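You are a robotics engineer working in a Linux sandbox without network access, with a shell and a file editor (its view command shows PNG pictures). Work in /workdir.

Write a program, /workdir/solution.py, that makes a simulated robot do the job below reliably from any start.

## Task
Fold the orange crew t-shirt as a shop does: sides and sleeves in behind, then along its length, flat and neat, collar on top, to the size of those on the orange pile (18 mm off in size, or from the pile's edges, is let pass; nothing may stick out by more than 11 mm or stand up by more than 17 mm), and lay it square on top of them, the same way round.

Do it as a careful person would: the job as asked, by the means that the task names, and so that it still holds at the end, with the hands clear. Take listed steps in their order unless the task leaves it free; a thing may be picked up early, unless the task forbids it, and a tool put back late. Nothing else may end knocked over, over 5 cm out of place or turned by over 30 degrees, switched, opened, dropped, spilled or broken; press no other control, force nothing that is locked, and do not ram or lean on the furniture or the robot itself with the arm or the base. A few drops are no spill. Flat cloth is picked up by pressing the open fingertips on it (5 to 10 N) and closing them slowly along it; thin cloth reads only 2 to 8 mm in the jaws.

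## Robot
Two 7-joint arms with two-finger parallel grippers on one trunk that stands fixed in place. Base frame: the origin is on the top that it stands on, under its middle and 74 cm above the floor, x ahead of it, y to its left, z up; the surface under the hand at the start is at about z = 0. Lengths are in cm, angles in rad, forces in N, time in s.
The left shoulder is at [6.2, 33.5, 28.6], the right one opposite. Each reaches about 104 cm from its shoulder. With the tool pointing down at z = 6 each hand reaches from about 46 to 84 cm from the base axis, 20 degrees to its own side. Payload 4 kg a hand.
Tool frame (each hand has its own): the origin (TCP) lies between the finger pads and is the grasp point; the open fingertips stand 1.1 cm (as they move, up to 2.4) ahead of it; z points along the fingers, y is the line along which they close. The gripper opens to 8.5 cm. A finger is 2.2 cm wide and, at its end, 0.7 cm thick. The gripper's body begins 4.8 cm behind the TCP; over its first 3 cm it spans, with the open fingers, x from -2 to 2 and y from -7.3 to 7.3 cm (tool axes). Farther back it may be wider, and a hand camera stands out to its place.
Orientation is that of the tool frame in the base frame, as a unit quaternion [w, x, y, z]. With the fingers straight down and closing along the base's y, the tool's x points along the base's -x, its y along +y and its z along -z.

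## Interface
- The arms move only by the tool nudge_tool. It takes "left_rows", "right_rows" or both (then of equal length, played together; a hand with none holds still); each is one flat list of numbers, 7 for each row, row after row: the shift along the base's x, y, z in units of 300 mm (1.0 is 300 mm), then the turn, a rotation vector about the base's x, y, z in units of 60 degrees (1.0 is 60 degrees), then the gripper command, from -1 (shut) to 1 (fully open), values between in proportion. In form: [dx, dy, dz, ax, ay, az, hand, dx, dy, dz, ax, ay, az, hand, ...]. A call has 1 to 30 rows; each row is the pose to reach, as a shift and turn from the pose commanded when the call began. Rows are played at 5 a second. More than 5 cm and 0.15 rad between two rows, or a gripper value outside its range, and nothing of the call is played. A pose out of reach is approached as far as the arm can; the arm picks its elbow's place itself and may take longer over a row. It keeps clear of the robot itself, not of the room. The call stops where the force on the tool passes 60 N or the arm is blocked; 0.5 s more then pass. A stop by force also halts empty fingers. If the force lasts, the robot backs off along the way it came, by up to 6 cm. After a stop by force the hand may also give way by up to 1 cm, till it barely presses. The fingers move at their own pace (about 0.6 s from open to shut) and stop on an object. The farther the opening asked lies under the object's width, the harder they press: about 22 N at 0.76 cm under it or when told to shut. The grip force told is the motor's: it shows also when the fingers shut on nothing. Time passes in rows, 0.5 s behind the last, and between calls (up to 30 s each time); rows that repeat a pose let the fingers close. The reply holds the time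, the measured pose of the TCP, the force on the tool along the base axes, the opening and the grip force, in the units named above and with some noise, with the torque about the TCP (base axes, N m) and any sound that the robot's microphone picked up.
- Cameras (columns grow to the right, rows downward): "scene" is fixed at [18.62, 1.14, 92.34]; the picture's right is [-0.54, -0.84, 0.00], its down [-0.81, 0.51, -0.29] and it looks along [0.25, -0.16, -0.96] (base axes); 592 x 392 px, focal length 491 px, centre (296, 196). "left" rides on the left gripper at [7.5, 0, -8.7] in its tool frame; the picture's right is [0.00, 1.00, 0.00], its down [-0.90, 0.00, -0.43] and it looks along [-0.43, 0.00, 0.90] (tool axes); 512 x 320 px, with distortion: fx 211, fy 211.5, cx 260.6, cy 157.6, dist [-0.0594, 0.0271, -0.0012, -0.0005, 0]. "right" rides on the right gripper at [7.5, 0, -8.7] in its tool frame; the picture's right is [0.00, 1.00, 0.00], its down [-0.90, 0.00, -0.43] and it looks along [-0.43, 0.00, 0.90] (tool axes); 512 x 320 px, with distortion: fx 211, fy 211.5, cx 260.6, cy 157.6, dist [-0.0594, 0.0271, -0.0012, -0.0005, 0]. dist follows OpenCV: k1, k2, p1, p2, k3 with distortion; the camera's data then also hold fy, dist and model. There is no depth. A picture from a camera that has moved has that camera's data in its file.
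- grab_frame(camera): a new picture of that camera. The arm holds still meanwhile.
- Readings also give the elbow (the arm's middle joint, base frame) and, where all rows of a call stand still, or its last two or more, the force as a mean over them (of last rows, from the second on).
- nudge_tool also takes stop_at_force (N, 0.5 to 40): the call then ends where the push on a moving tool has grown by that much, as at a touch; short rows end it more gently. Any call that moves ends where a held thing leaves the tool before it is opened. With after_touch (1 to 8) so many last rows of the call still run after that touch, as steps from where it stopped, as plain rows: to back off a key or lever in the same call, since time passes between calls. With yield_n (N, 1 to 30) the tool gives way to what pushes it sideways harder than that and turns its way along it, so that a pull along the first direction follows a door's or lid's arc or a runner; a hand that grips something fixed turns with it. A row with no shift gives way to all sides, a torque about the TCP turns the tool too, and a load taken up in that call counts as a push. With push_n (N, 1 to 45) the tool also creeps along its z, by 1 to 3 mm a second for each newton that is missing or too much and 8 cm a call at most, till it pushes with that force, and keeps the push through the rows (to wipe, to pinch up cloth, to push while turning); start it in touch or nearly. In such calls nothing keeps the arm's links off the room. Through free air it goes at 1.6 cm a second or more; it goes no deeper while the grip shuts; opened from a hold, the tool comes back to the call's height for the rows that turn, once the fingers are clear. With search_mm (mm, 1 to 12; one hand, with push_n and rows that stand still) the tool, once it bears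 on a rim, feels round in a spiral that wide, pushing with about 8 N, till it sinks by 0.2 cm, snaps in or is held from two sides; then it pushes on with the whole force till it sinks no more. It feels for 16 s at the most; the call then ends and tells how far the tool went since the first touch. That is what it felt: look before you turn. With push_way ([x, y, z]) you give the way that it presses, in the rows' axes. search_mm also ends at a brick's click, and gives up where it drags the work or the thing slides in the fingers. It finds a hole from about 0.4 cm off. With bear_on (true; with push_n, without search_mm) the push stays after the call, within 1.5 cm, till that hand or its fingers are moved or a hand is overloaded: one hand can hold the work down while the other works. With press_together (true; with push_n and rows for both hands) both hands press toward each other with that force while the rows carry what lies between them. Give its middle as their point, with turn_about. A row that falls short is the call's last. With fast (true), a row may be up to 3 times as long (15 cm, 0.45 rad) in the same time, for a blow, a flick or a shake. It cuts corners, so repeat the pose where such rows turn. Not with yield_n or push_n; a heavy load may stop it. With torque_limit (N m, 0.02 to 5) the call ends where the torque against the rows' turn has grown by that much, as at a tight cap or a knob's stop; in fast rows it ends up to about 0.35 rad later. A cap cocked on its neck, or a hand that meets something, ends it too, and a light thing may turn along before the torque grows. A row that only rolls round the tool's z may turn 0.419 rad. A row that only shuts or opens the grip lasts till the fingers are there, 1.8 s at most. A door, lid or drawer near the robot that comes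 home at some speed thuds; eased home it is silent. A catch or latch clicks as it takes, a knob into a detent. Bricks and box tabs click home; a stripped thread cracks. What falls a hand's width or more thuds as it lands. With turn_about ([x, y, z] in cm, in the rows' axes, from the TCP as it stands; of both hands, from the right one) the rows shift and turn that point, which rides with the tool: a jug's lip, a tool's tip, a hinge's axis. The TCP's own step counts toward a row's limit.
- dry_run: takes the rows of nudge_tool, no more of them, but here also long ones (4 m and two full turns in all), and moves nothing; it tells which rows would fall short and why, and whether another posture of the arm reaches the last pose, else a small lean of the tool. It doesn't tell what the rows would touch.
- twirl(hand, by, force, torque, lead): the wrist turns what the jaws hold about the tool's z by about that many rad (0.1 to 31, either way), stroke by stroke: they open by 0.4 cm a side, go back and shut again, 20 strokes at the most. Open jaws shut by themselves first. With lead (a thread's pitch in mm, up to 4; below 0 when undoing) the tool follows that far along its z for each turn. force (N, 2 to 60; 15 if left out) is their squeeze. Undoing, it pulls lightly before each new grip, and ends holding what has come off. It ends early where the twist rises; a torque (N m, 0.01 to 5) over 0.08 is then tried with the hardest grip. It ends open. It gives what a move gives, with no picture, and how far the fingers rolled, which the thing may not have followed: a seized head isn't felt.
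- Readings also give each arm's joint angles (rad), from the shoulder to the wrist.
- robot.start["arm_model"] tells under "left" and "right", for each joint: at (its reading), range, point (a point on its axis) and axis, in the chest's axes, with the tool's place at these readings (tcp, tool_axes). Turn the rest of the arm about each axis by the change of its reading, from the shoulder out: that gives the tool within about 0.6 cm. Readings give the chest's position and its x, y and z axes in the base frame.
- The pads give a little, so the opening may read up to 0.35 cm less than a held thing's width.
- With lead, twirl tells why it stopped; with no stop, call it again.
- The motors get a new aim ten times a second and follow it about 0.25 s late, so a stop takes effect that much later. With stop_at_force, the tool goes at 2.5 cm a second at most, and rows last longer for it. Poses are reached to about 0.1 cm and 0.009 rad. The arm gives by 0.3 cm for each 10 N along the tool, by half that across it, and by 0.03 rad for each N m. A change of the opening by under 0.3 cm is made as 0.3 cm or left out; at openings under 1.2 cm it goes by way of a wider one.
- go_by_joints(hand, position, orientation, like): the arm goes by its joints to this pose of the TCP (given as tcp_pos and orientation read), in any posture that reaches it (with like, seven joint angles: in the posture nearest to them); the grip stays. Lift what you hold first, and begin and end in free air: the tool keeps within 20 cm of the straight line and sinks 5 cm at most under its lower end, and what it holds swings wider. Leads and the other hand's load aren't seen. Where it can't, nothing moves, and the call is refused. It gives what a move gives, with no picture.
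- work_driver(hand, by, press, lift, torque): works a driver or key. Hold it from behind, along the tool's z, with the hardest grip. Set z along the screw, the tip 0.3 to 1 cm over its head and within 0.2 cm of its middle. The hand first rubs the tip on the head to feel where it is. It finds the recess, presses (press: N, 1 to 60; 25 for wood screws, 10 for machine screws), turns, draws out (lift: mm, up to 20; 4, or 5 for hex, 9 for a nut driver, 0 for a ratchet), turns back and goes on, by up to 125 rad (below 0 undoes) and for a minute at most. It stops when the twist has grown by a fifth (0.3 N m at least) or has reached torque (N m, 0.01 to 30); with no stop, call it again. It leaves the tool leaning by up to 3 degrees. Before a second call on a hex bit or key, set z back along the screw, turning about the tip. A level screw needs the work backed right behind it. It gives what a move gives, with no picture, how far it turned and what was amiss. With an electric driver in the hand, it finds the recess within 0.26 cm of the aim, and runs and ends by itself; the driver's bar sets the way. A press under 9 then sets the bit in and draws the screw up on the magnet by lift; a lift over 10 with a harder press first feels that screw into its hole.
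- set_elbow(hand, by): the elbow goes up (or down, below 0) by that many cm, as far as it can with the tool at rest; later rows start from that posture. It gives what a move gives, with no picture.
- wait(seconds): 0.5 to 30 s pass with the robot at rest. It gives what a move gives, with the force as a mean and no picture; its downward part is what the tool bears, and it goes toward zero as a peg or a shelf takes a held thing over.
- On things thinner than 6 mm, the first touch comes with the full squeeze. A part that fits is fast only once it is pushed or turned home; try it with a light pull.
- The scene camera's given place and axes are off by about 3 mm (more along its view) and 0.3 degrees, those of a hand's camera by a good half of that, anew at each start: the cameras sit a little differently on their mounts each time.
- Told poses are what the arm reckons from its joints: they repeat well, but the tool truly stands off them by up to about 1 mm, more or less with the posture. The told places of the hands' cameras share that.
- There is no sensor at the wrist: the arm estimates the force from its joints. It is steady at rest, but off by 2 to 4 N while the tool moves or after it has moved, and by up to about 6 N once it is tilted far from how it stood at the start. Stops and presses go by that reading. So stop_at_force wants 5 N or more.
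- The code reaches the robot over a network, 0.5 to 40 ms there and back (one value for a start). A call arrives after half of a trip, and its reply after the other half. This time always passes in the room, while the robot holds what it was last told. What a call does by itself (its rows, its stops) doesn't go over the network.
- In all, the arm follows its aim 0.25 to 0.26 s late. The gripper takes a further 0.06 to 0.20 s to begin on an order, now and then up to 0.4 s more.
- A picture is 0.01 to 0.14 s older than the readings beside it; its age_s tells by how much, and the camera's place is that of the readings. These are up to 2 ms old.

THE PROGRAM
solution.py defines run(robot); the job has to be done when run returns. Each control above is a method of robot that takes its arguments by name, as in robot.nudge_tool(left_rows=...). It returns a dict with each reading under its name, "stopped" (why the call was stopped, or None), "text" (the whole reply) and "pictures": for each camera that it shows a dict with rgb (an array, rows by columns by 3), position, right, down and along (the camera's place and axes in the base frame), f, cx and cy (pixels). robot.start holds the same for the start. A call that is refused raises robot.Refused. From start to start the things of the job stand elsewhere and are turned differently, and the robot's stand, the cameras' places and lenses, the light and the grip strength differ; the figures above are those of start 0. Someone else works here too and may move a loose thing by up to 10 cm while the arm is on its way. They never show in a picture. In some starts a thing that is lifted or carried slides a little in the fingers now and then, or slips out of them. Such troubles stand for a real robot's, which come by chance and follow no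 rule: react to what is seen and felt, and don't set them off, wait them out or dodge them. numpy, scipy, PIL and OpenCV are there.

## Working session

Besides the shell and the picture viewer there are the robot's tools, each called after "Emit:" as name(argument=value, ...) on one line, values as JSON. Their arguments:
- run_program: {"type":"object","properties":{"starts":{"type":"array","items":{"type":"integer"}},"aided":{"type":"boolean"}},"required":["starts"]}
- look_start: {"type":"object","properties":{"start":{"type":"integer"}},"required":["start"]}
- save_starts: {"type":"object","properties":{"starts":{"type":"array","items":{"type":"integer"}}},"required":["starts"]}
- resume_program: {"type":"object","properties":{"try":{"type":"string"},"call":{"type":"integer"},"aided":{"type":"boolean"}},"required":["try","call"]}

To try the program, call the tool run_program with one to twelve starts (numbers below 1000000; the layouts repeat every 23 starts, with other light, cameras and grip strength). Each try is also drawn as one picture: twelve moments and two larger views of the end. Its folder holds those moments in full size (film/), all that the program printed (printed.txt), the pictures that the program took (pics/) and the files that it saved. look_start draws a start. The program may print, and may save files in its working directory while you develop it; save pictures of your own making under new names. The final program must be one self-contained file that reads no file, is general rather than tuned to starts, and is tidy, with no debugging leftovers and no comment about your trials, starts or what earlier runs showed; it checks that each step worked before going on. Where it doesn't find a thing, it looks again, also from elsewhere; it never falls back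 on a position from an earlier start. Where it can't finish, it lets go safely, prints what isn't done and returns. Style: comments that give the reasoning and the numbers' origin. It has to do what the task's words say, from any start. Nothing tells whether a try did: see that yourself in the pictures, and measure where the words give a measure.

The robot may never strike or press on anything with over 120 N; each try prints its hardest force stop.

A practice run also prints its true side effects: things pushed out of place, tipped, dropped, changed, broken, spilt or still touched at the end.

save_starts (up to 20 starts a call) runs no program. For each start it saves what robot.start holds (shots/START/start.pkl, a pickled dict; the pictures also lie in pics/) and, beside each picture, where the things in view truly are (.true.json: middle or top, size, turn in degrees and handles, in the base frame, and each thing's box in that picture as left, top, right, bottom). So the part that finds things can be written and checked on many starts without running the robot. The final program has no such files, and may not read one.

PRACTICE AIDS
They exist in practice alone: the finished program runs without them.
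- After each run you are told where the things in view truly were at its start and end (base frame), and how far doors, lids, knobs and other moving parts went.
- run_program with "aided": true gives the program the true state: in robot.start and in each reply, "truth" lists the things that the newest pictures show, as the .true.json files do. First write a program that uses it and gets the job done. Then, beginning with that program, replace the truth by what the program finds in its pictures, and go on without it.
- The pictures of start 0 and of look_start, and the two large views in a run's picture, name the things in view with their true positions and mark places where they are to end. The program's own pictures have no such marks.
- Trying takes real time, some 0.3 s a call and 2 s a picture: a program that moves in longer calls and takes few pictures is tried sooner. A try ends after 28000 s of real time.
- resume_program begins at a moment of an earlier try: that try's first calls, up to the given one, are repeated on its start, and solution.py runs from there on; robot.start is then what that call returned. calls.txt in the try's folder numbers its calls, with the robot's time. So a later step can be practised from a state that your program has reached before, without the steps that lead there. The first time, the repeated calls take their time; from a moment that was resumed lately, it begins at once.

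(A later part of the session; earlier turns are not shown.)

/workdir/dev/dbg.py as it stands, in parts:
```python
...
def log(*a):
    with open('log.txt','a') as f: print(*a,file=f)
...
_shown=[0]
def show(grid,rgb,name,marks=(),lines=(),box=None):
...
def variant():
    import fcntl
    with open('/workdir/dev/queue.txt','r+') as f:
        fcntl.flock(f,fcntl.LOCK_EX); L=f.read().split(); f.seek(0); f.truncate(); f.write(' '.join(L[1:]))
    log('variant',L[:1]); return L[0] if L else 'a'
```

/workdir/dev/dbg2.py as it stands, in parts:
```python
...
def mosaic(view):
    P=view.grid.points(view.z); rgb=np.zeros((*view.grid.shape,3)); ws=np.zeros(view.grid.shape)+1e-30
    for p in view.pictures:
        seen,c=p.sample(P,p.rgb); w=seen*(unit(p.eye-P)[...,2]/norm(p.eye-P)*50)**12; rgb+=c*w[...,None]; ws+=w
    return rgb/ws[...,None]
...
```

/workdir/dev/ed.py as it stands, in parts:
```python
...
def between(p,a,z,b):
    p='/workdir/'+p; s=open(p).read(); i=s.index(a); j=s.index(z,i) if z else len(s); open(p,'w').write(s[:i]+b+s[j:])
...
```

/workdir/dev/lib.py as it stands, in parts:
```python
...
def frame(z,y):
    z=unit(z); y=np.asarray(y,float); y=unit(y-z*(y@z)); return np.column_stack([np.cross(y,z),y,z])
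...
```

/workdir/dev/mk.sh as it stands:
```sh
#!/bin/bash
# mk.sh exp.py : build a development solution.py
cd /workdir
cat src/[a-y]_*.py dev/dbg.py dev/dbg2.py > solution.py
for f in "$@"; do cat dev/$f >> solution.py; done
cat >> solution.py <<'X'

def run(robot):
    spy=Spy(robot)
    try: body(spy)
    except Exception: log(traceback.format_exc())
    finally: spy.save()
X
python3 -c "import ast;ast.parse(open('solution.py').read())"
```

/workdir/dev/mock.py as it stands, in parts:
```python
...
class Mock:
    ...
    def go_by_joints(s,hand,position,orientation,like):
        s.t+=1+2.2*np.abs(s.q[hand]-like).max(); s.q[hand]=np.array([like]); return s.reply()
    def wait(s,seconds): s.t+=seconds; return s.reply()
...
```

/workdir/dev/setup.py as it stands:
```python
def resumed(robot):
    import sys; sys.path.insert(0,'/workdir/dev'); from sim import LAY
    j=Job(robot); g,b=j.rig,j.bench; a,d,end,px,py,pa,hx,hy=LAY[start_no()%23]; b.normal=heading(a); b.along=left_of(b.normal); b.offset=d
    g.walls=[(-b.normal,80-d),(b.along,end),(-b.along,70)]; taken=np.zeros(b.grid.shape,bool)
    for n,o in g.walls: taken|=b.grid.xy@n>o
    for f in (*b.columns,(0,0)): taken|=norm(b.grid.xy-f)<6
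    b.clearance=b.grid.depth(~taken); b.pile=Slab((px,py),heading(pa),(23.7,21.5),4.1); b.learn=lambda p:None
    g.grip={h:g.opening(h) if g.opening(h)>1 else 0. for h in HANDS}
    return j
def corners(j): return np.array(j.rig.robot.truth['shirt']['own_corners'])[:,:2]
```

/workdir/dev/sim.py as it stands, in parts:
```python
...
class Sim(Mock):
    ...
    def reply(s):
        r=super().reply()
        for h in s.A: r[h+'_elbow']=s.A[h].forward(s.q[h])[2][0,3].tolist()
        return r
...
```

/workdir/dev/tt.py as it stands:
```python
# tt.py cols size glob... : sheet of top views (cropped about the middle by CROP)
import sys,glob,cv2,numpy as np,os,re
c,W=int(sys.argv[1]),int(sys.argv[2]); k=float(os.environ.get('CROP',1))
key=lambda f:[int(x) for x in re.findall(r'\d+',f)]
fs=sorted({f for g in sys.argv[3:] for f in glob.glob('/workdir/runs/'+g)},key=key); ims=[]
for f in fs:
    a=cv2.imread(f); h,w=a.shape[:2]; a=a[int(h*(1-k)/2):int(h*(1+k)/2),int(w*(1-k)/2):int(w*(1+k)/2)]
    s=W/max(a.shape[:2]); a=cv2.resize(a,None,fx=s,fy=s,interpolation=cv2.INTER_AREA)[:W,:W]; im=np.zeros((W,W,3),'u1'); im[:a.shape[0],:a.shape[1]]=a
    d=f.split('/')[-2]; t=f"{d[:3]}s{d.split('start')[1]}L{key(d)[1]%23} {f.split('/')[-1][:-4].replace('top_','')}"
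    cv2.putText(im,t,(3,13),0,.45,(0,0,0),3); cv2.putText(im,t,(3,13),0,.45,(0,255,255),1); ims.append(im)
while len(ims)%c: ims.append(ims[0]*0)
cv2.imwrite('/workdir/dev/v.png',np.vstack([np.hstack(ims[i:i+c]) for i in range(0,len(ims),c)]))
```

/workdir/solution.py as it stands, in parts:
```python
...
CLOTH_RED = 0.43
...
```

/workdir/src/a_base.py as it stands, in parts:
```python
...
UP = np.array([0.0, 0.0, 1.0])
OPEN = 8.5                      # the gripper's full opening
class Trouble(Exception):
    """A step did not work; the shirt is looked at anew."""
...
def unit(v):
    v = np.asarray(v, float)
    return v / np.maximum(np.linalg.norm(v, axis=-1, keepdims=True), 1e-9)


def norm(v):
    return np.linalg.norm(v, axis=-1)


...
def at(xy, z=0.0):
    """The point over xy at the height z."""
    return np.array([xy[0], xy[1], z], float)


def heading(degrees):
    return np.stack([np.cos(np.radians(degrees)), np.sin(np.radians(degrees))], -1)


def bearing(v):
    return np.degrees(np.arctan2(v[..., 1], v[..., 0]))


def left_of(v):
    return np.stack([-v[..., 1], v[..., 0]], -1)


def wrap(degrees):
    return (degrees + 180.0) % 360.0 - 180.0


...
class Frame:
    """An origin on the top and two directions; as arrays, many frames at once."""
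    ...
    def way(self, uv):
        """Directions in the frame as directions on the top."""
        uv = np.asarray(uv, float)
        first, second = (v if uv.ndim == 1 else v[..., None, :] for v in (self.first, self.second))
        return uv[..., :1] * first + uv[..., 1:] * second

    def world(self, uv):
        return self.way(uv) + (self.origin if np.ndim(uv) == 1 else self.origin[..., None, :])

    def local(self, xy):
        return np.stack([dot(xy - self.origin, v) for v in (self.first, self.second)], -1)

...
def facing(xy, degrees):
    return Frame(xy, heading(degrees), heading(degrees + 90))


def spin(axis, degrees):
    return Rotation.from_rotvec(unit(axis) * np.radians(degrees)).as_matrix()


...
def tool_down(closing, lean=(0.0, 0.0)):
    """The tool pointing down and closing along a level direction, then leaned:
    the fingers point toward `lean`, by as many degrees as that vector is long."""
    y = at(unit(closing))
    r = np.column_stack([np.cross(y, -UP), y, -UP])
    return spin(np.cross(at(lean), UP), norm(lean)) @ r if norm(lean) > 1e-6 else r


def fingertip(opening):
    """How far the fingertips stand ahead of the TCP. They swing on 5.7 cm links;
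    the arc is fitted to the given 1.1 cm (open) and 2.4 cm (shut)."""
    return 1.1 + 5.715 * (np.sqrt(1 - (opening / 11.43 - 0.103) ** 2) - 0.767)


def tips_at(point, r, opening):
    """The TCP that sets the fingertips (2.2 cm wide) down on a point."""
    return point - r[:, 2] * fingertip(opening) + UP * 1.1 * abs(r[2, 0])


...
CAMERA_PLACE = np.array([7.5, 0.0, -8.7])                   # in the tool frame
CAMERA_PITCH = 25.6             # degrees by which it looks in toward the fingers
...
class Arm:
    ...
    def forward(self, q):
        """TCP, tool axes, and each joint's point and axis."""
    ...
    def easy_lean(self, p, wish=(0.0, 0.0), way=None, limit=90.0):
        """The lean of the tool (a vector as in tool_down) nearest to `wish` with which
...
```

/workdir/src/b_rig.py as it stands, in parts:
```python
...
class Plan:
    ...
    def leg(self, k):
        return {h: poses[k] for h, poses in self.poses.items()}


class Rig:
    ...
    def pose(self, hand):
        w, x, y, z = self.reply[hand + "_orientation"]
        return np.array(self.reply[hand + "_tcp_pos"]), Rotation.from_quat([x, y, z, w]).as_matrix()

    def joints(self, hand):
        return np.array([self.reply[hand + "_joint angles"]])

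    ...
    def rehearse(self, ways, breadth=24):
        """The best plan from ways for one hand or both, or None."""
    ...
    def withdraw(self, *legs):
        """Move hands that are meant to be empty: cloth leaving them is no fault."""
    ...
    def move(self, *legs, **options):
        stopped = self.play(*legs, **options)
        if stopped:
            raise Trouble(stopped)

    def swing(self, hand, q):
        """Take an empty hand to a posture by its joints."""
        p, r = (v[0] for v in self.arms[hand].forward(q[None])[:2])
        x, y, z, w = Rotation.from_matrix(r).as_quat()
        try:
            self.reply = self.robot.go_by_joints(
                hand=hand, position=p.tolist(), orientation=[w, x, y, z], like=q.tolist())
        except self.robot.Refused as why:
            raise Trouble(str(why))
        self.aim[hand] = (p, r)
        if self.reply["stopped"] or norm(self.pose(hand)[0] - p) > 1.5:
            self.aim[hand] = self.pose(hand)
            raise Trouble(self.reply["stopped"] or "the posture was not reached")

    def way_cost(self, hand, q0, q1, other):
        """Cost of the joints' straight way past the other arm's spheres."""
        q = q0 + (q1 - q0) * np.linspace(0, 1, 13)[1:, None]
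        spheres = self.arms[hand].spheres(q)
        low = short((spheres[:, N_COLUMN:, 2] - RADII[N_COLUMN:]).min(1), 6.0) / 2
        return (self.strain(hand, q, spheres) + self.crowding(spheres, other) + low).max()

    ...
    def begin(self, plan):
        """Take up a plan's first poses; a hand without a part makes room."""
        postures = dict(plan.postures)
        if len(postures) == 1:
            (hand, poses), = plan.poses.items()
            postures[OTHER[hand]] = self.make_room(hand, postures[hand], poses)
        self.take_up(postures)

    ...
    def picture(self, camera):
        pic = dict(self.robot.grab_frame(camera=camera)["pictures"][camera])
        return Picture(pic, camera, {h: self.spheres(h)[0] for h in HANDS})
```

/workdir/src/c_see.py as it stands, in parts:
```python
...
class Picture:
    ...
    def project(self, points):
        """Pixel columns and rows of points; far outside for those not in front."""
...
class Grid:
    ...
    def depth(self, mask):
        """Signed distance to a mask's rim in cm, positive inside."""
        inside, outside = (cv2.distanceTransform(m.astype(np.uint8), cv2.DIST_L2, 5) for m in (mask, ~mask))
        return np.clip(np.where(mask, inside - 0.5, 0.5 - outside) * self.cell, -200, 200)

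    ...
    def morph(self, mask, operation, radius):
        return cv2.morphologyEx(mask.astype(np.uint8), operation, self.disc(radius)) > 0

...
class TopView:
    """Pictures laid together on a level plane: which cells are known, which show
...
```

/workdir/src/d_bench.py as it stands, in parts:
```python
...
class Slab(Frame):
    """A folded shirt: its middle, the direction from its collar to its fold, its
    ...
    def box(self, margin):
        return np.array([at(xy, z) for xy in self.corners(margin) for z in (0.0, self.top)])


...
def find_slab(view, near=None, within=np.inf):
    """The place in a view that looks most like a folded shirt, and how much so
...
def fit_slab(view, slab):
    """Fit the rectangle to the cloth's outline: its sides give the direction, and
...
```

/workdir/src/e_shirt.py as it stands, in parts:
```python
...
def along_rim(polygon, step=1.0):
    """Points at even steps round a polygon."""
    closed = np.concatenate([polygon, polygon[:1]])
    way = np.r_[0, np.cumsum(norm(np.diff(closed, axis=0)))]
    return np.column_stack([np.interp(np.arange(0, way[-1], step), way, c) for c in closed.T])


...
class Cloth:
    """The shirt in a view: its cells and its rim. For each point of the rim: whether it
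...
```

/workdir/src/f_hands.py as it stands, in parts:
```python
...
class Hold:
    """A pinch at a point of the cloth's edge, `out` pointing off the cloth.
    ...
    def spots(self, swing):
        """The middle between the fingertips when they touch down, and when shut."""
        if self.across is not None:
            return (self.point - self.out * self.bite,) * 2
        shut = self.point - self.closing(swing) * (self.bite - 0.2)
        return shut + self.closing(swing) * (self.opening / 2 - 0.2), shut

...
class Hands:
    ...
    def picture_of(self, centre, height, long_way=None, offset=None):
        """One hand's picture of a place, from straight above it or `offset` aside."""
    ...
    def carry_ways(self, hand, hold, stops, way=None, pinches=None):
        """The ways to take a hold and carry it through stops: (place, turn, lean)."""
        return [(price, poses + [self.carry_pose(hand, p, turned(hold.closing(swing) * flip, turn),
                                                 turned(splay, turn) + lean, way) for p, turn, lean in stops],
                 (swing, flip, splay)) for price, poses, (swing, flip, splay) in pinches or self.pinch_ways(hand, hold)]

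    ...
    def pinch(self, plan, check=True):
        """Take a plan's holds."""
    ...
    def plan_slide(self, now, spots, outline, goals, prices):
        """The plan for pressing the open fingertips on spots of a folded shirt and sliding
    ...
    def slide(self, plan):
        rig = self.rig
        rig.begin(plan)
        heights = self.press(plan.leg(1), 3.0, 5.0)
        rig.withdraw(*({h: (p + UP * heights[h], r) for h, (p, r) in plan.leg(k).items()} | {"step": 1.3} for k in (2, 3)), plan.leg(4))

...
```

View /workdir/dev/v.png

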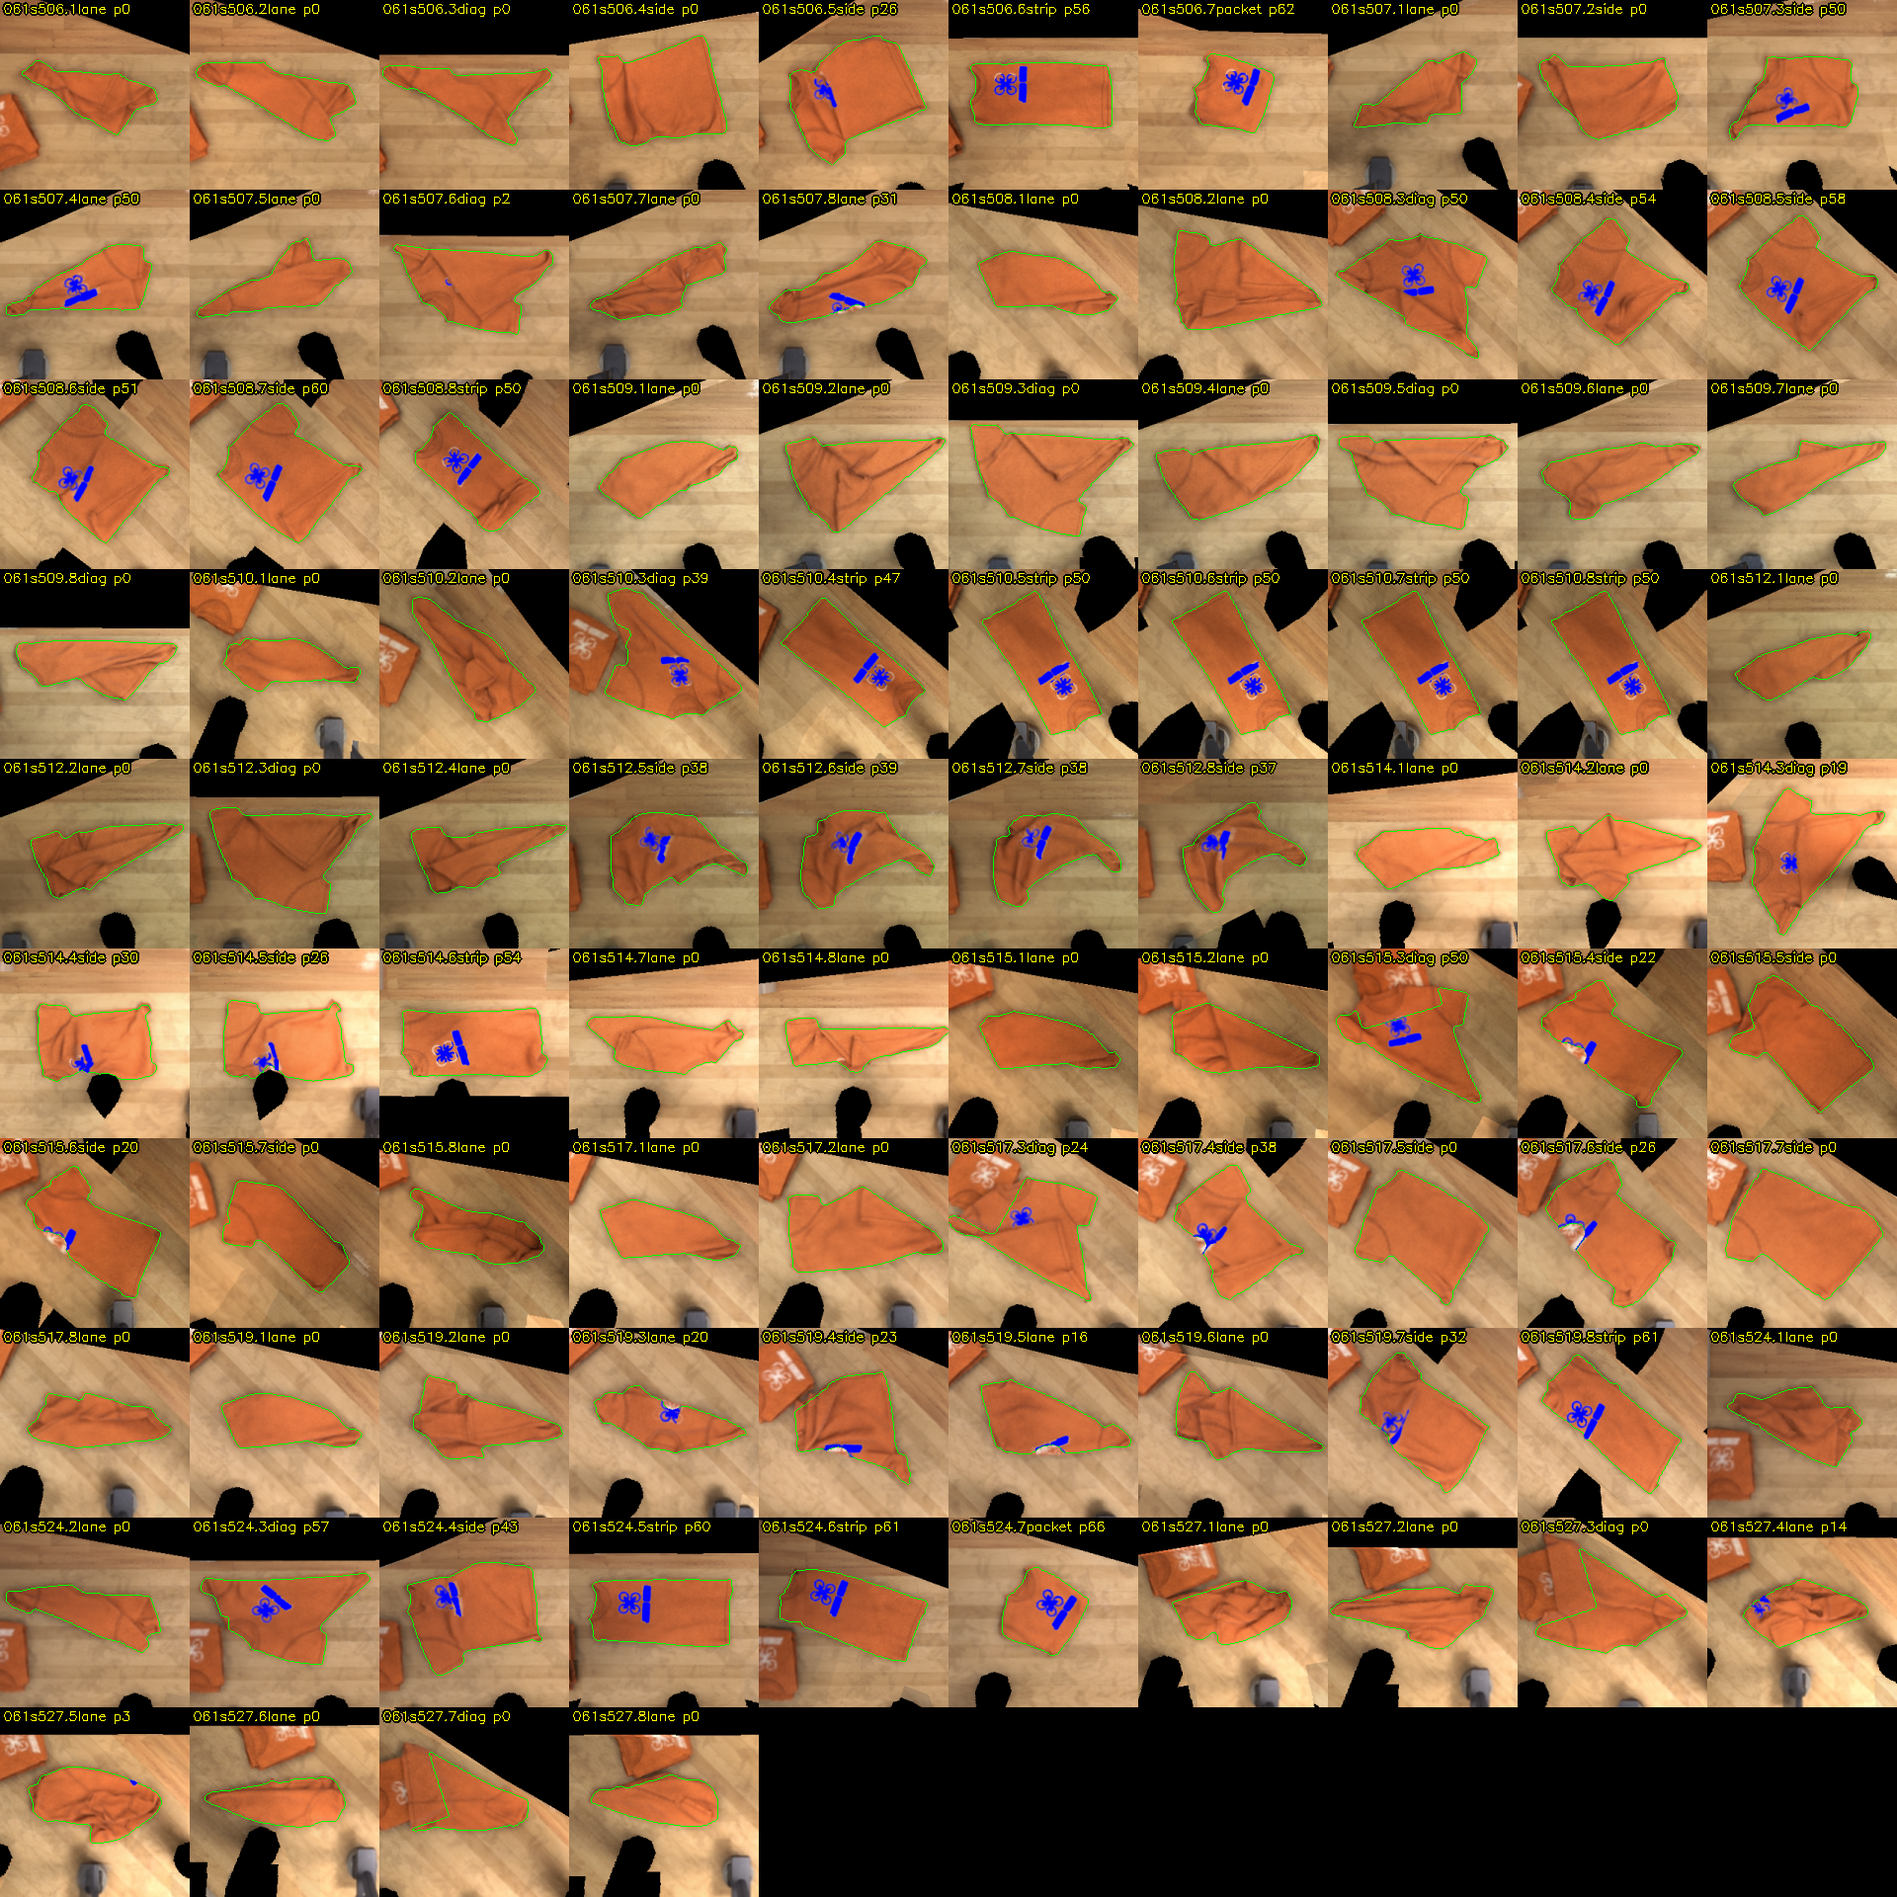

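```bash
cd /workdir && python3 - <<'X'
import sys; sys.path.insert(0,'dev'); from ed import *
between(C,"        # The print makes pale holes","\n\ndef view_ways",'''        # The print makes pale holes and notches in the orange.
        red, pale = (np.take_along_axis(layer, coarse.argmin(0)[None], 0)[0] for layer in (reds, pales))
        pale = grid.morph(self.known & (pale > 0.65 * PRINT_PALE), cv2.MORPH_OPEN, 0.5) & (grid.depth(orange) > -5)
        printed = ndimage.binary_propagation(pale & grid.morph(orange, cv2.MORPH_CLOSE, 3.0), mask=pale)
        self.cloth = ndimage.binary_fill_holes(grid.morph(orange | printed, cv2.MORPH_CLOSE, 1.0)) & self.known
        inner = grid.morph(self.cloth, cv2.MORPH_ERODE, 1.0) & (grid.depth(printed) > -4)
        self.print = np.clip((0.7 - red / CLOTH_RED) / 0.5, 0, 1) * (inner | printed)
''')
X
cat > dev/exp12.py <<'X'
def see_packet(j,c,name):
    pic=j.picture_of(c,42); view=TopView([pic],j.bench,c,30,1.2,j.bench.pile.box(1.5)); s,like=find_slab(view,c,14); s=fit_slab(view,s)
    cl=Cloth(view,j.bench); j.show(cl,name); log('PACKET',s.centre.round(1),round(bearing(s.along),1),s.size.round(1),round(like,2),j.rig.robot.truth['shirt']['top_z'])
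    return s,cl
def see_top(j,name):
    P=j.bench.pile; pic=j.picture_of(P.centre,42); view=TopView([pic],j.bench,P.centre,22,P.top+.5); t=j.rig.robot.truth
    s,like=find_slab(view,P.centre,8); s=fit_slab(view,s); sh=t['shirt']
    show(view.grid,mosaic(view),name,sh['own_corners']+[sh['neck']],[Slab(P.centre,P.along,(24.4,21.5),0).corners()])
    log('TOP',P.local(s.centre).round(1),round(wrap(bearing(s.along)-bearing(P.along)),1),s.size.round(1),round(like,2),'true c',P.local(np.array(sh['centre'][:2])).round(1),sh['centre'][2],'top',sh['top_z'],'corners',P.local(np.array(sh['corners'])[:,:2]).round(1).tolist(),'own',P.local(np.array(sh['own_corners']+[sh['neck']])[:,:2]).round(1).tolist(),[p[2] for p in sh['own_corners']+[sh['neck']]],'pile',t['pile']['centre'],t['pile']['yaw'])
def goto(j,goal,c):
    for k in range(5):
        s,cl=see_packet(j,c,f'p{k}'); d=goal.origin-s.centre; t=wrap(bearing(goal.first)-bearing(s.along))
        if norm(d)<2 and abs(t)<5: break
        t=np.clip(t/.8,-100,100); G=facing((s.centre+d/.92)[None],np.array([bearing(s.along)+t]))
        plan=j.plan_slide(s,np.zeros((1,2)),along_rim(s.local(s.corners()),6.),G,np.zeros(1)); j.slide(plan); c=goal.origin
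    return s,cl
def pull(j,s,cl,ang,zs,bite=4.,w=6.5,over=2.,L=18.,step=2.5,zl=.7):
    g,P=j.rig,j.bench.pile; out=s.way(heading(ang))
    if 10<ang<80: edge=cl.rim[(cl.rim@out).argmax()]
    else:
        u=(cl.rim-s.centre)@left_of(out); k=np.where(abs(u)<.5,cl.rim@out,-999).argmax(); edge=cl.rim[k]
    H=Hold(edge,out,bite,w); hl=s.local(H.spots(0)[1]); d1=P.way(heading(ang)); p1=P.world(hl)+d1*over; p0=H.spots(0)[1]
    a0,a1=p0-L*out,p1-L*d1; m=norm(a1-a0); f=np.linspace(0,1,9)[:,None]; B=[a0,a0+out*m/3,a1-d1*m/3,a1]
    a=(1-f)**3*B[0]+3*f*(1-f)**2*B[1]+3*f*f*(1-f)*B[2]+f**3*B[3]; d=unit((1-f)**2*(B[1]-B[0])+2*f*(1-f)*(B[2]-B[1])+f*f*(B[3]-B[2]))
    Z=np.interp(f[:,0],*zs); top=P.top+fingertip(0)
    stops=[(at(x+L*e,z+fingertip(0)),wrap(bearing(e)-bearing(out)),(0,0)) for x,e,z in zip(a,d,Z)]; t=stops[-1][1]
    stops+=[(at(p1,top+zl),t,(0,0)),(at(p1+d1*4,top+zl+1),t,(0,0)),(at(p1+d1*4,top+11),t,(0,0))]
    g.block=None; plan=g.rehearse({'left':j.carry_ways('left',H,stops,left_of(d1))}); plan.holds={'left':H}; log('NOTE pull',plan.cost,hl)
    j.pinch(plan,False); g.move(*(plan.leg(k)|{'step':step} for k in range(2,len(plan)-2)))
    p=g.aim['left'][0]; g.withdraw({'left':(p+at(d1*2.3,-.3),None,5.),'rows':4},plan.leg(-2),{'left':(*plan.leg(-1)['left'],OPEN)})
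def body(robot):
    v=variant(); j=resumed(robot); P=j.bench.pile; c=np.array(robot.truth['shirt']['centre'][:2]) if robot.truth else np.array([36.8,-14.5])
    ang={'a':42,'b':42,'c':90,'d':90}[v[0]]
    s,cl=goto(j,Frame(P.centre-P.way(heading(ang))*(36 if ang<80 else 28),P.first,P.second),c)
    pull(j,s,cl,ang,{'a':([0,.1,1],[5,7,7]),'b':([0,.15,.7,1],[6,13,13,8]),'c':([0,.2,.7,1],[6,13,13,8]),'d':([0,.1,1],[5,7,7])}[v[0]])
    see_top(j,'end'+v); robot.wait(seconds=.5)
X
dev/mk.sh setup.py exp12.py; echo a > dev/queue.txt; grep -n "crew\|folded" dev/dbg.py | head -3
```

```text
17:            if 'crew' in t['name']: s.truth['shirt']=t
18:            elif 'folded' in t['name'] and t['centre'][2]>2: s.truth['pile']=t
```

Emit:
resume_program(try="050_start60", call=114, aided=true)

```text
start 60: the program ran to its end; ended at 280 s after 4 calls; force stops 0; side effects: none; picture: runs/062_start60/film.png
truly, at the start (base frame, cm): orange crew t-shirt middle [39.8, 39.5, 3.0], its own corners (two of the hem, then the upper outer ends) [[47.7, 38.4, 0.2], [40.6, 42.5, 0.5], [40.0, 48.2, 0.1], [46.3, 31.3, 0.1]], the middle of its top edge [29.7, 40.8, 0.9], 18% lying open; folded orange t-shirt middle [35.8, 67.7, 3.1], turned 107.0 degrees; folded orange t-shirt middle [34.8, 66.4, 1.0], turned 105.0 degrees
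truly, at the end (base frame, cm): orange crew t-shirt middle [36.6, -15.3, 1.2], its own corners (two of the hem, then the upper outer ends) [[33.0, -4.7, 0.5], [42.2, -5.2, 0.7], [30.5, -12.9, 1.1], [36.7, -8.7, 1.6]], the middle of its top edge [40.4, -2.7, 0.4], 29% lying open
```

```bash
cd /workdir && cat runs/062_start60/log.txt | cut -c1-250
```

```text
variant ['a']
#1 go_by  t=277.3 real=4 r:[48.0, -33.0, 35.0] F[0.0, 1.7, 0.6] o8.53 
#2 go_by  t=279.3 real=1 l:[31.5, -12.6, 32.0] F[0.2, 1.4, -0.8] o8.48 
#3 pic[0] left  [[33.0, -4.7, 0.5], [42.2, -5.2, 0.7], [30.5, -12.9, 1.1], [36.7, -8.7, 1.6]] [40.4, -2.7, 0.4] 0.29 3.5
SEE p0 area 511 print 60 unseen 0.0 centre [ 37.  -14.6]
PACKET [ 36.7 -14.6] -91.4 [25.2 22.4] 0.96 3.5
NOTE slide ('right',) [-21.2, 55.9] 100.0 4.22 0.0 cpu 1
#4 go_by_joints REFUSED it found no way there; nothing moved
Traceback (most recent call last):
  File "solution.py", line 487, in swing
    self.reply = self.robot.go_by_joints(
                 ~~~~~~~~~~~~~~~~~~~~~~~^
  File "solution.py", line 1865, in call
    try: r=f(**k)
           ~^^^^^
Refused: it found no way there; nothing moved

During handling of the above exception, another exception occurred:

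Traceback (most recent call last):
  File "solution.py", line 2000, in run
    try: body(spy)
         ~~~~^^^^^
  File "solution.py", line 1994, in body
    s,cl=goto(j,Frame(P.centre-P.way(heading(ang))*(36 if ang<80 else 28),P.first,P.second),c)
         ~~~~^^^^^^^^^^^^^^^^^^^^^^^^^^^^^^^^^^^^^^^^^^^^^^^^^^^^^^^^^^^^^^^^^^^^^^^^^^^^^^^^^
  File "solution.py", line 1975, in goto
    plan=j.plan_slide(s,np.zeros((1,2)),along_rim(s.local(s.corners()),6.),G,np.zeros(1)); j.slide(plan); c=goal.origin
                                                                                           ~~~~~~~^^^^^^
  File "solution.py", line 1478, in slide
    rig.begin(plan)
    ~~~~~~~~~^^^^^^
  File "solution.py", line 555, in begin
    self.take_up(postures)
    ~~~~~~~~~~~~^^^^^^^^^^
  File "solution.py", line 532, in take_up
    self.swing(h, goal)
    ~~~~~~~~~~^^^^^^^^^
  File "solution.py", line 490, in swing
    raise Trouble(str(why))
<run_path>.Trouble: it found no way there; nothing moved

END real 7 sim 279.3
```

```bash
cd /workdir && python3 - <<'X'
import sys; sys.path.insert(0,'dev'); from ed import *
between(B,"    def swing(self, hand, q):","    def way_cost",'''    def swing(self, hand, q):
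        """Take an empty hand to a posture by its joints; where the robot finds no way
        for that, by rows along the joints' straight way."""
        now = self.joints(hand)
        places, axes = self.arms[hand].forward(now + (q - now) * np.linspace(0.1, 1, 10)[:, None])[:2]
        p, r = places[-1], axes[-1]
        x, y, z, w = Rotation.from_matrix(r).as_quat()
        try:
            self.reply = self.robot.go_by_joints(
                hand=hand, position=p.tolist(), orientation=[w, x, y, z], like=q.tolist())
        except self.robot.Refused:
            return self.move(*({hand: pose} for pose in zip(places, axes)))
        self.aim[hand] = (p, r)
        if self.reply["stopped"] or norm(self.pose(hand)[0] - p) > 1.5:
            self.aim[hand] = self.pose(hand)
            raise Trouble(self.reply["stopped"] or "the posture was not reached")

''')
sub('dev/exp12.py',"""        t=np.clip(t/.8,-100,100); G=facing((s.centre+d/.92)[None],np.array([bearing(s.along)+t]))
        plan=j.plan_slide(s,np.zeros((1,2)),along_rim(s.local(s.corners()),6.),G,np.zeros(1)); j.slide(plan); c=goal.origin""","""        a,b=(x.ravel() for x in np.meshgrid([1,.75,.5,.25],[1,.75,.5])); G=facing(s.centre+d/.92*a[:,None],bearing(s.along)+t/.8*b)
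        plan=j.plan_slide(s,np.zeros((1,2)),along_rim(s.local(s.corners()),6.),G,(1-a)*norm(d)/20+(1-b)*abs(t)/30); j.slide(plan); c=plan.frame.origin""")
X
dev/mk.sh setup.py exp12.py; echo c > dev/queue.txt
```

```text
(no output)
```

Emit:
resume_program(try="050_start60", call=114, aided=true)

```text
start 60: the program ran to its end; ended at 345 s after 52 calls; force stops 0; side effects: none; picture: runs/063_start60/film.png
truly, at the start (base frame, cm): orange crew t-shirt middle [39.8, 39.5, 3.0], its own corners (two of the hem, then the upper outer ends) [[47.7, 38.4, 0.2], [40.6, 42.5, 0.5], [40.0, 48.2, 0.1], [46.3, 31.3, 0.1]], the middle of its top edge [29.7, 40.8, 0.9], 18% lying open; folded orange t-shirt middle [35.8, 67.7, 3.1], turned 107.0 degrees; folded orange t-shirt middle [34.8, 66.4, 1.0], turned 105.0 degrees
truly, at the end (base frame, cm): orange crew t-shirt middle [35.6, 69.1, 5.5], its own corners (two of the hem, then the upper outer ends) [[27.2, 61.8, 4.5], [24.8, 72.2, 4.5], [35.6, 62.6, 5.2], [29.6, 66.8, 6.2]], the middle of its top edge [23.3, 69.9, 4.3], 27% lying open; folded orange t-shirt middle [35.8, 67.7, 3.1], turned 107.0 degrees; folded orange t-shirt middle [34.8, 66.4, 1.0], turned 105.0 degrees
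```

```bash
cd /workdir && cat runs/063_start60/log.txt | cut -c1-330; python3 dev/tt.py 5 380 '063_start60/top_*'
```

```text
variant ['c']
#1 go_by  t=277.3 real=4 r:[48.0, -33.0, 35.0] F[-0.1, 2.3, 0.6] o8.53 
#2 go_by  t=279.1 real=1 l:[31.5, -12.7, 32.0] F[-0.5, 1.2, -0.3] o8.48 
#3 pic[0] left  [[33.0, -4.7, 0.5], [42.2, -5.2, 0.7], [30.5, -12.9, 1.1], [36.7, -8.7, 1.6]] [40.4, -2.7, 0.4] 0.29 3.5
SEE p0 area 511 print 60 unseen 0.0 centre [ 37.  -14.6]
PACKET [ 36.7 -14.6] -91.4 [25.2 22.4] 0.95 3.5
NOTE slide ('left',) [7.9, 60.3] 67.77 2.84 1.81 cpu 1
#4 go_by  t=283.9 real=2 l:[36.8, -14.6, 10.1] F[-1.6, 0.7, 0.6] o8.48 
#5 nudge  t=284.8 real=2 l:[36.8, -14.6, 4.2] F[-1.3, 0.3, -0.4] o8.48 
#6 nudge  t=285.5 real=2 l:[36.7, -14.6, 3.5] F[-0.2, 1.8, -1.3] o8.48 
#7 nudge  t=286.2 real=2 l:[36.7, -14.6, 2.9] F[0.4, 2.3, -1.2] o8.48 
#8 nudge  t=286.9 real=3 l:[36.7, -14.6, 2.3] F[-0.2, 1.4, -0.5] o8.53 
#9 nudge  t=287.6 real=3 l:[36.7, -14.7, 2.1] F[-0.5, 2.8, 0.8] o8.53 
#10 nudge  t=288.3 real=3 l:[36.7, -14.7, 2.0] F[-1.3, 3.3, 2.6] o8.53 
#11 nudge  t=289.0 real=3 l:[36.7, -14.7, 2.0] F[-0.4, 3.4, 5.8] o8.57 
#12 nudge  t=294.3 real=24 l:[40.8, 15.3, 1.9] F[-1.0, -1.7, 7.8] o8.61 
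#13 nudge  t=299.6 real=23 l:[44.7, 45.6, 1.9] F[-0.5, -1.8, 8.3] o8.63 
#14 nudge  t=300.5 real=4 l:[44.5, 45.8, 10.0] F[0.0, 2.2, -1.6] o8.48 stopped in row 2 (left hand): the held thing left the tool; the commanded pose is now the measured one
#15 nudge  t=301.2 real=1 l:[44.6, 45.8, 10.1] F[0.0, 1.2, -0.4] o8.48 
#16 go_by  t=303.4 real=1 l:[38.9, 46.9, 32.1] F[1.0, 0.8, -0.4] o8.48 
#17 pic[1] left  [[34.0, 45.6, 0.4], [38.0, 53.9, 0.8], [40.7, 40.3, 1.1], [39.2, 47.6, 1.6]] [35.1, 53.3, 0.8] 0.29 3.9
SEE p1 area 486 print 56 unseen 0.0 centre [45.2 44.9]
PACKET [44.8 45. ] -24.6 [25.  22.3] 0.88 3.9
NOTE slide ('left',) [-0.9, -4.5] 52.01 0.25 0.0 cpu 2
#18 go_by  t=305.9 real=1 l:[44.8, 45.0, 10.0] F[-0.6, 2.1, -0.4] o8.48 
#19 nudge  t=306.9 real=0 l:[44.8, 45.0, 4.1] F[-0.2, 1.9, -0.3] o8.48 
#20 nudge  t=307.6 real=2 l:[44.8, 45.0, 3.5] F[-0.6, 1.6, -0.6] o8.48 
#21 nudge  t=308.3 real=2 l:[44.8, 45.0, 2.8] F[0.1, 1.2, -1.3] o8.48 
#22 nudge  t=309.0 real=3 l:[44.8, 45.0, 2.4] F[0.6, 1.8, 0.0] o8.53 
#23 nudge  t=309.7 real=4 l:[44.8, 45.0, 2.1] F[-0.8, 0.4, 2.6] o8.53 
#24 nudge  t=310.4 real=5 l:[44.8, 45.0, 2.1] F[0.1, 0.1, 4.8] o8.53 
#25 nudge  t=311.7 real=8 l:[44.4, 42.9, 2.0] F[-0.5, 4.3, 4.6] o8.61 
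#26 nudge  t=313.0 real=8 l:[44.0, 40.7, 2.0] F[0.1, 3.5, 4.2] o8.61 
#27 nudge  t=313.9 real=4 l:[43.9, 40.6, 10.1] F[0.6, 0.9, -0.4] o8.48 
#28 go_by  t=316.1 real=1 l:[38.2, 39.3, 32.1] F[0.9, 0.7, -0.9] o8.48 
#29 pic[2] left  [[36.3, 33.0, 0.5], [32.5, 41.4, 0.6], [44.8, 34.8, 1.1], [38.1, 38.2, 1.6]] [31.2, 38.9, 0.2] 0.29 3.5
SEE p2 area 504 print 56 unseen 0.0 centre [43.9 41.1]
PACKET [43.9 40.9] 25.8 [25.1 22.2] 0.93 3.5
NOTE slide ('left',) [0.1, 0.0] -10.94 0.01 0.0 cpu 2
#30 go_by  t=318.6 real=1 l:[43.9, 40.9, 10.1] F[0.4, 1.4, 0.3] o8.48 
#31 nudge  t=319.5 real=0 l:[43.9, 40.9, 4.1] F[1.4, 0.8, -0.2] o8.48 
#32 nudge  t=320.2 real=2 l:[43.8, 40.9, 3.5] F[0.2, 1.2, -1.3] o8.48 
#33 nudge  t=320.9 real=2 l:[43.9, 40.9, 2.9] F[0.2, 2.0, -0.4] o8.48 
#34 nudge  t=321.6 real=3 l:[43.9, 40.8, 2.3] F[0.2, 2.4, 1.7] o8.53 
#35 nudge  t=322.3 real=3 l:[43.9, 40.9, 2.1] F[0.4, 2.6, 2.8] o8.53 
#36 nudge  t=323.0 real=4 l:[43.9, 40.9, 2.0] F[-0.5, 1.9, 4.5] o8.57 
#37 nudge  t=323.7 real=4 l:[43.9, 40.8, 1.9] F[-0.8, 1.8, 9.3] o8.57 
#38 nudge  t=324.4 real=4 l:[44.1, 40.9, 1.9] F[0.1, 1.5, 8.5] o8.57 
#39 nudge  t=325.1 real=4 l:[44.2, 40.9, 1.9] F[0.8, 1.9, 8.1] o8.61 
#40 nudge  t=326.0 real=4 l:[43.9, 40.8, 10.1] F[0.0, 1.2, -2.4] o8.48 
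#41 go_by  t=328.2 real=1 l:[38.4, 39.7, 32.1] F[-1.0, 1.2, -1.3] o8.48 
#42 pic[3] left  [[35.5, 34.3, 0.5], [32.9, 43.2, 0.6], [44.0, 34.8, 1.1], [38.0, 39.2, 1.6]] [31.3, 40.9, 0.2] 0.28 3.5
SEE p3 area 502 print 56 unseen 0.0 centre [44.1 41.3]
PACKET [44.2 41. ] 17.2 [25.  22.2] 0.91 3.5
NOTE pull 0.010880947677981435 [-0.36006439  6.98567014]
#43 go_by  t=330.7 real=1 l:[40.8, 50.5, 10.7] F[0.4, 0.8, -1.0] o8.48 
#44 nudge  t=332.4 real=4 l:[40.9, 50.4, 2.4] F[-2.3, -1.0, 9.7] o6.64 
#45 nudge  t=333.9 real=9 l:[42.0, 47.8, 3.2] F[0.3, 3.3, 9.3] o0.67 
#46 nudge  t=338.8 real=22 l:[32.8, 76.2, 7.4] F[0.4, 2.4, 4.7] o0.63 
#47 nudge  t=340.1 real=6 l:[32.3, 78.3, 7.0] F[0.8, 0.4, 2.6] o5.12 
#48 nudge  t=340.8 real=3 l:[31.6, 80.0, 8.2] F[0.1, 1.6, -1.8] o5.08 
#49 nudge  t=341.7 real=3 l:[31.6, 80.0, 17.5] F[0.0, 2.0, -1.3] o8.53 
#50 go_by  t=344.0 real=2 l:[30.4, 65.7, 32.1] F[0.0, 1.6, -2.1] o8.53 
#51 pic[4] left  [[27.2, 61.8, 4.5], [24.8, 72.2, 4.5], [35.6, 62.6, 5.2], [29.6, 66.8, 6.2]] [23.3, 69.9, 4.3] 0.27 8.3
TOP [-0.3  1.5] 1.6 [24.  23.5] 0.84 true c [0.2 1.4] 5.5 top 8.3 corners [[10.5, -8.2], [8.5, 10.9], [-12.0, 10.3], [-8.9, -10.7]] own [[-9.9, -3.1], [-9.2, 7.5], [-1.7, -4.8], [-6.2, 1.0], [-11.3, 5.8]] [4.5, 4.5, 5.2, 6.2, 4.3] pile [35.8, 67.7, 3.1] 107.0
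#52 wait  t=345.2 real=0 l:[30.4, 65.7, 32.0] F[0.0, 1.6, -2.1] o8.53 r:[48.0, -33.0, 35.0] F[0.0, 2.4, 0.5] o8.53 
END real 206 sim 345.2
```

View /workdir/dev/v.png

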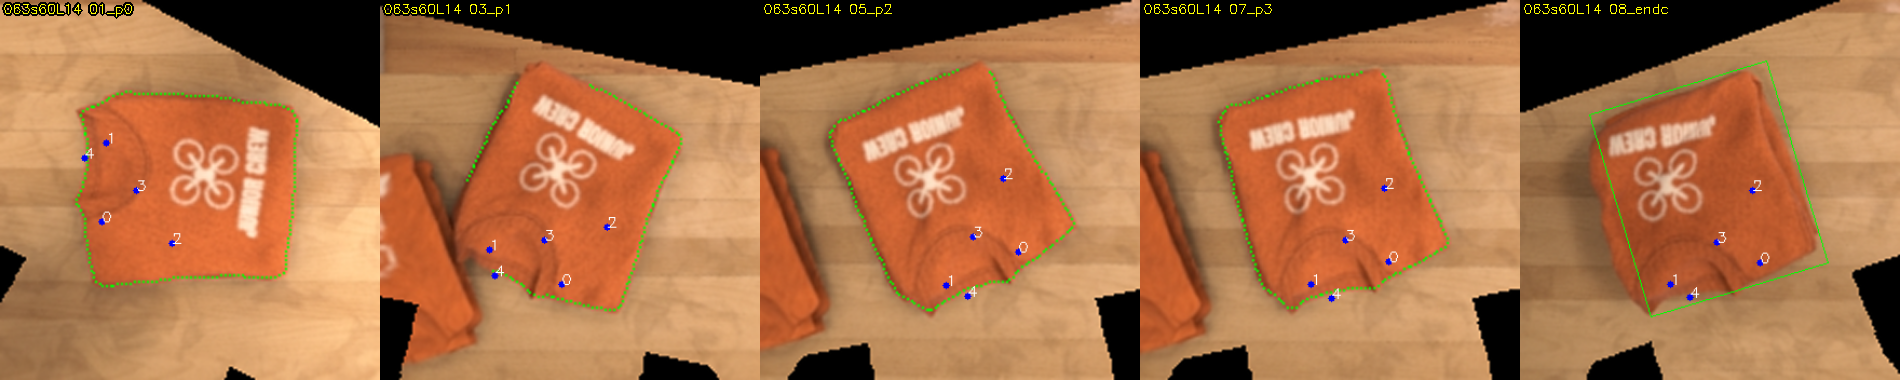

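View /workdir/runs/063_start60/film.png

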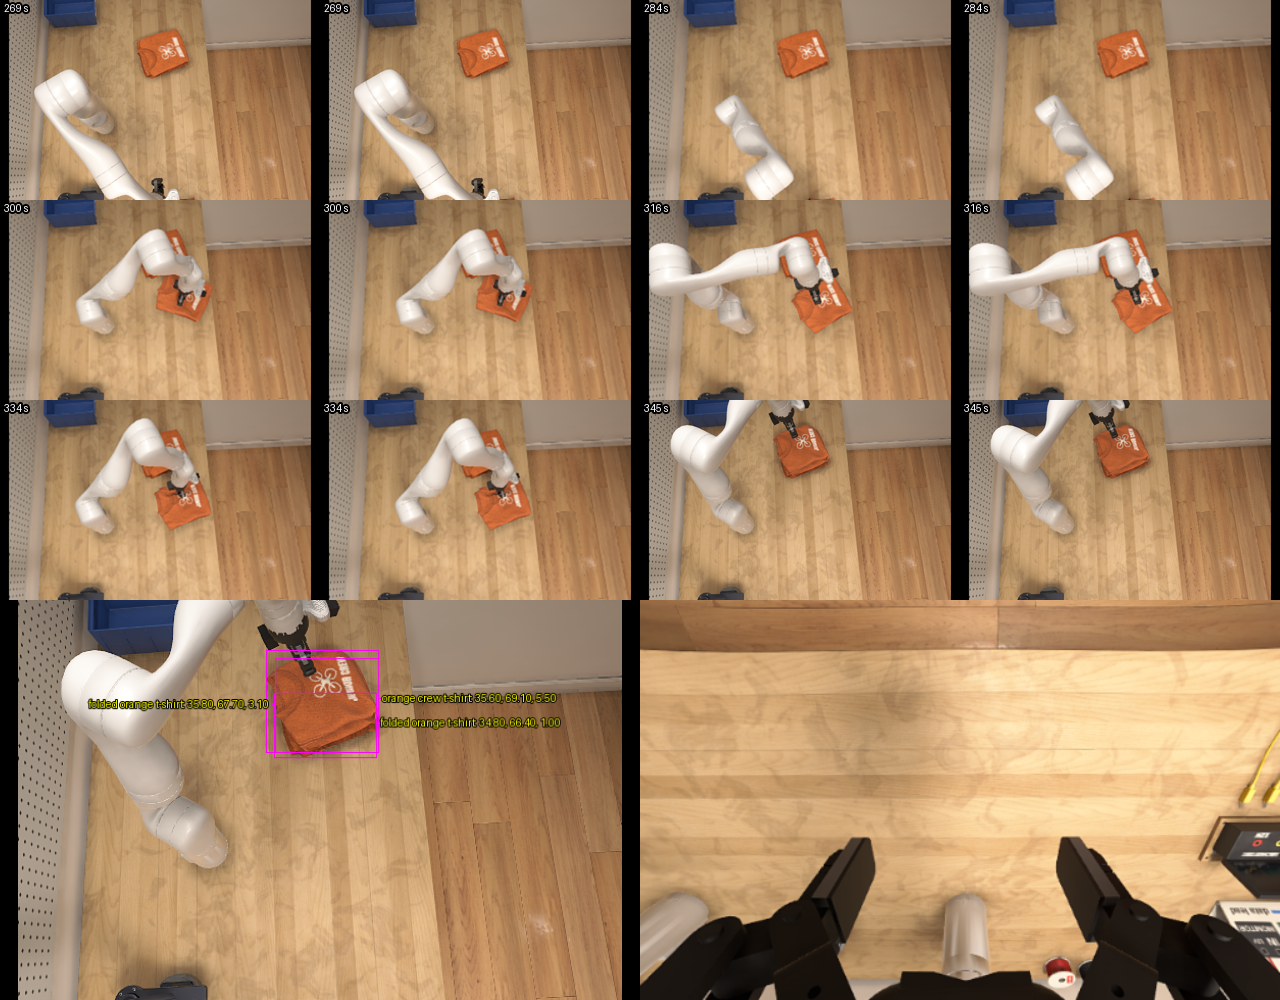

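```bash
cd /workdir && cat >> dev/exp12.py <<'X'
def side_views(j,c,z,name,azs=(0,90),h='left'):
    g=j.rig; ims=[]; blk=g.block; g.block=j.bench.pile
    for az in azs:
        ways=[]
        for da,el,dist,roll in itertools.product((0,15,-15,30,-30),(12,20,28,36),(30,36),(1,-1)):
            eye=at(c,z)+dist*at(-heading(az+da)*np.cos(np.radians(el)),np.sin(np.radians(el))); sight=unit(at(c,z)-eye); right=unit(np.cross(sight,UP))*roll
            zz=spin(right,CAMERA_PITCH-12)@sight; r=np.column_stack([np.cross(right,zz),right,zz]); ways.append((abs(da)/60+el/20,[(eye-r@CAMERA_PLACE,r)],roll))
        plan=g.rehearse({h:ways})
        if not plan: continue
        g.begin(plan); pic=g.picture(h); u,v=pic.project(at(c,z)); u,v=int(u),int(v); im=np.pad(pic.rgb,((200,200),(200,200),(0,0)))[v+200-55:v+200+55,u+200-125:u+200+125]
        ims.append(cv2.resize(im[::plan.notes[h],::plan.notes[h]],None,fx=2.5,fy=2.5,interpolation=cv2.INTER_CUBIC))
    if ims: _shown[0]+=1; cv2.imwrite(f'top_{_shown[0]:02d}_{name}side.png',np.vstack(ims)[:,:,::-1])
    g.block=blk
def pat(j,S,base,spots,way,force=10,w=4.,depth=1.):
    g=j.rig; g.block=None; ways=[]
    for flip in(1,-1):
        P=[]
        for uv in spots:
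            p=at(S.world(uv),base); cl=S.way(way)*flip; r=tool_down(cl,g.arms['left'].easy_lean(p+UP*2,way=left_of(cl),limit=36)); q=tips_at(p,r,w); P+=[(q+UP*5.5,r),(q+UP*depth,r),(q+UP*5.5,r)]
        ways.append((0,[(P[0][0]+UP*5,P[0][1])]+P,None))
    plan=g.rehearse({'left':ways}); g.begin(plan)
    for k in range(len(spots)):
        g.withdraw({'left':(*plan.leg(1+3*k)['left'],w)},plan.leg(2+3*k)|{'rows':4},plan.leg(3+3*k))
    g.withdraw({'left':(g.aim['left'][0]+UP*6,None,OPEN)})
def body(robot):
    v=variant(); j=resumed(robot); P=j.bench.pile; c=np.array(robot.truth['shirt']['centre'][:2]); A=bearing(P.first)
    s,cl=see_packet(j,c,'p')
    if v=='e': side_views(j,s.centre,1.5,'before',(A-90+180,A,A-90))
    pull(j,s,cl,90,{'e':([0,.2,.7,1],[6,13,13,8]),'f':([0,.15,1],[5,8.5,7.5])}[v[0]],bite=2.6,w=5,over=.5)
    see_top(j,'end'+v); side_views(j,P.centre,5.5,'end',(A,A+90,A-90))
    pat(j,P,P.top,[(9.5,7),(9.5,0),(9.5,-7),(0,7)],(0,1),depth=.8)
    see_top(j,'pat'+v); robot.wait(seconds=.5)
X
dev/mk.sh setup.py exp12.py; echo e f > dev/queue.txt
```

```text
(no output)
```

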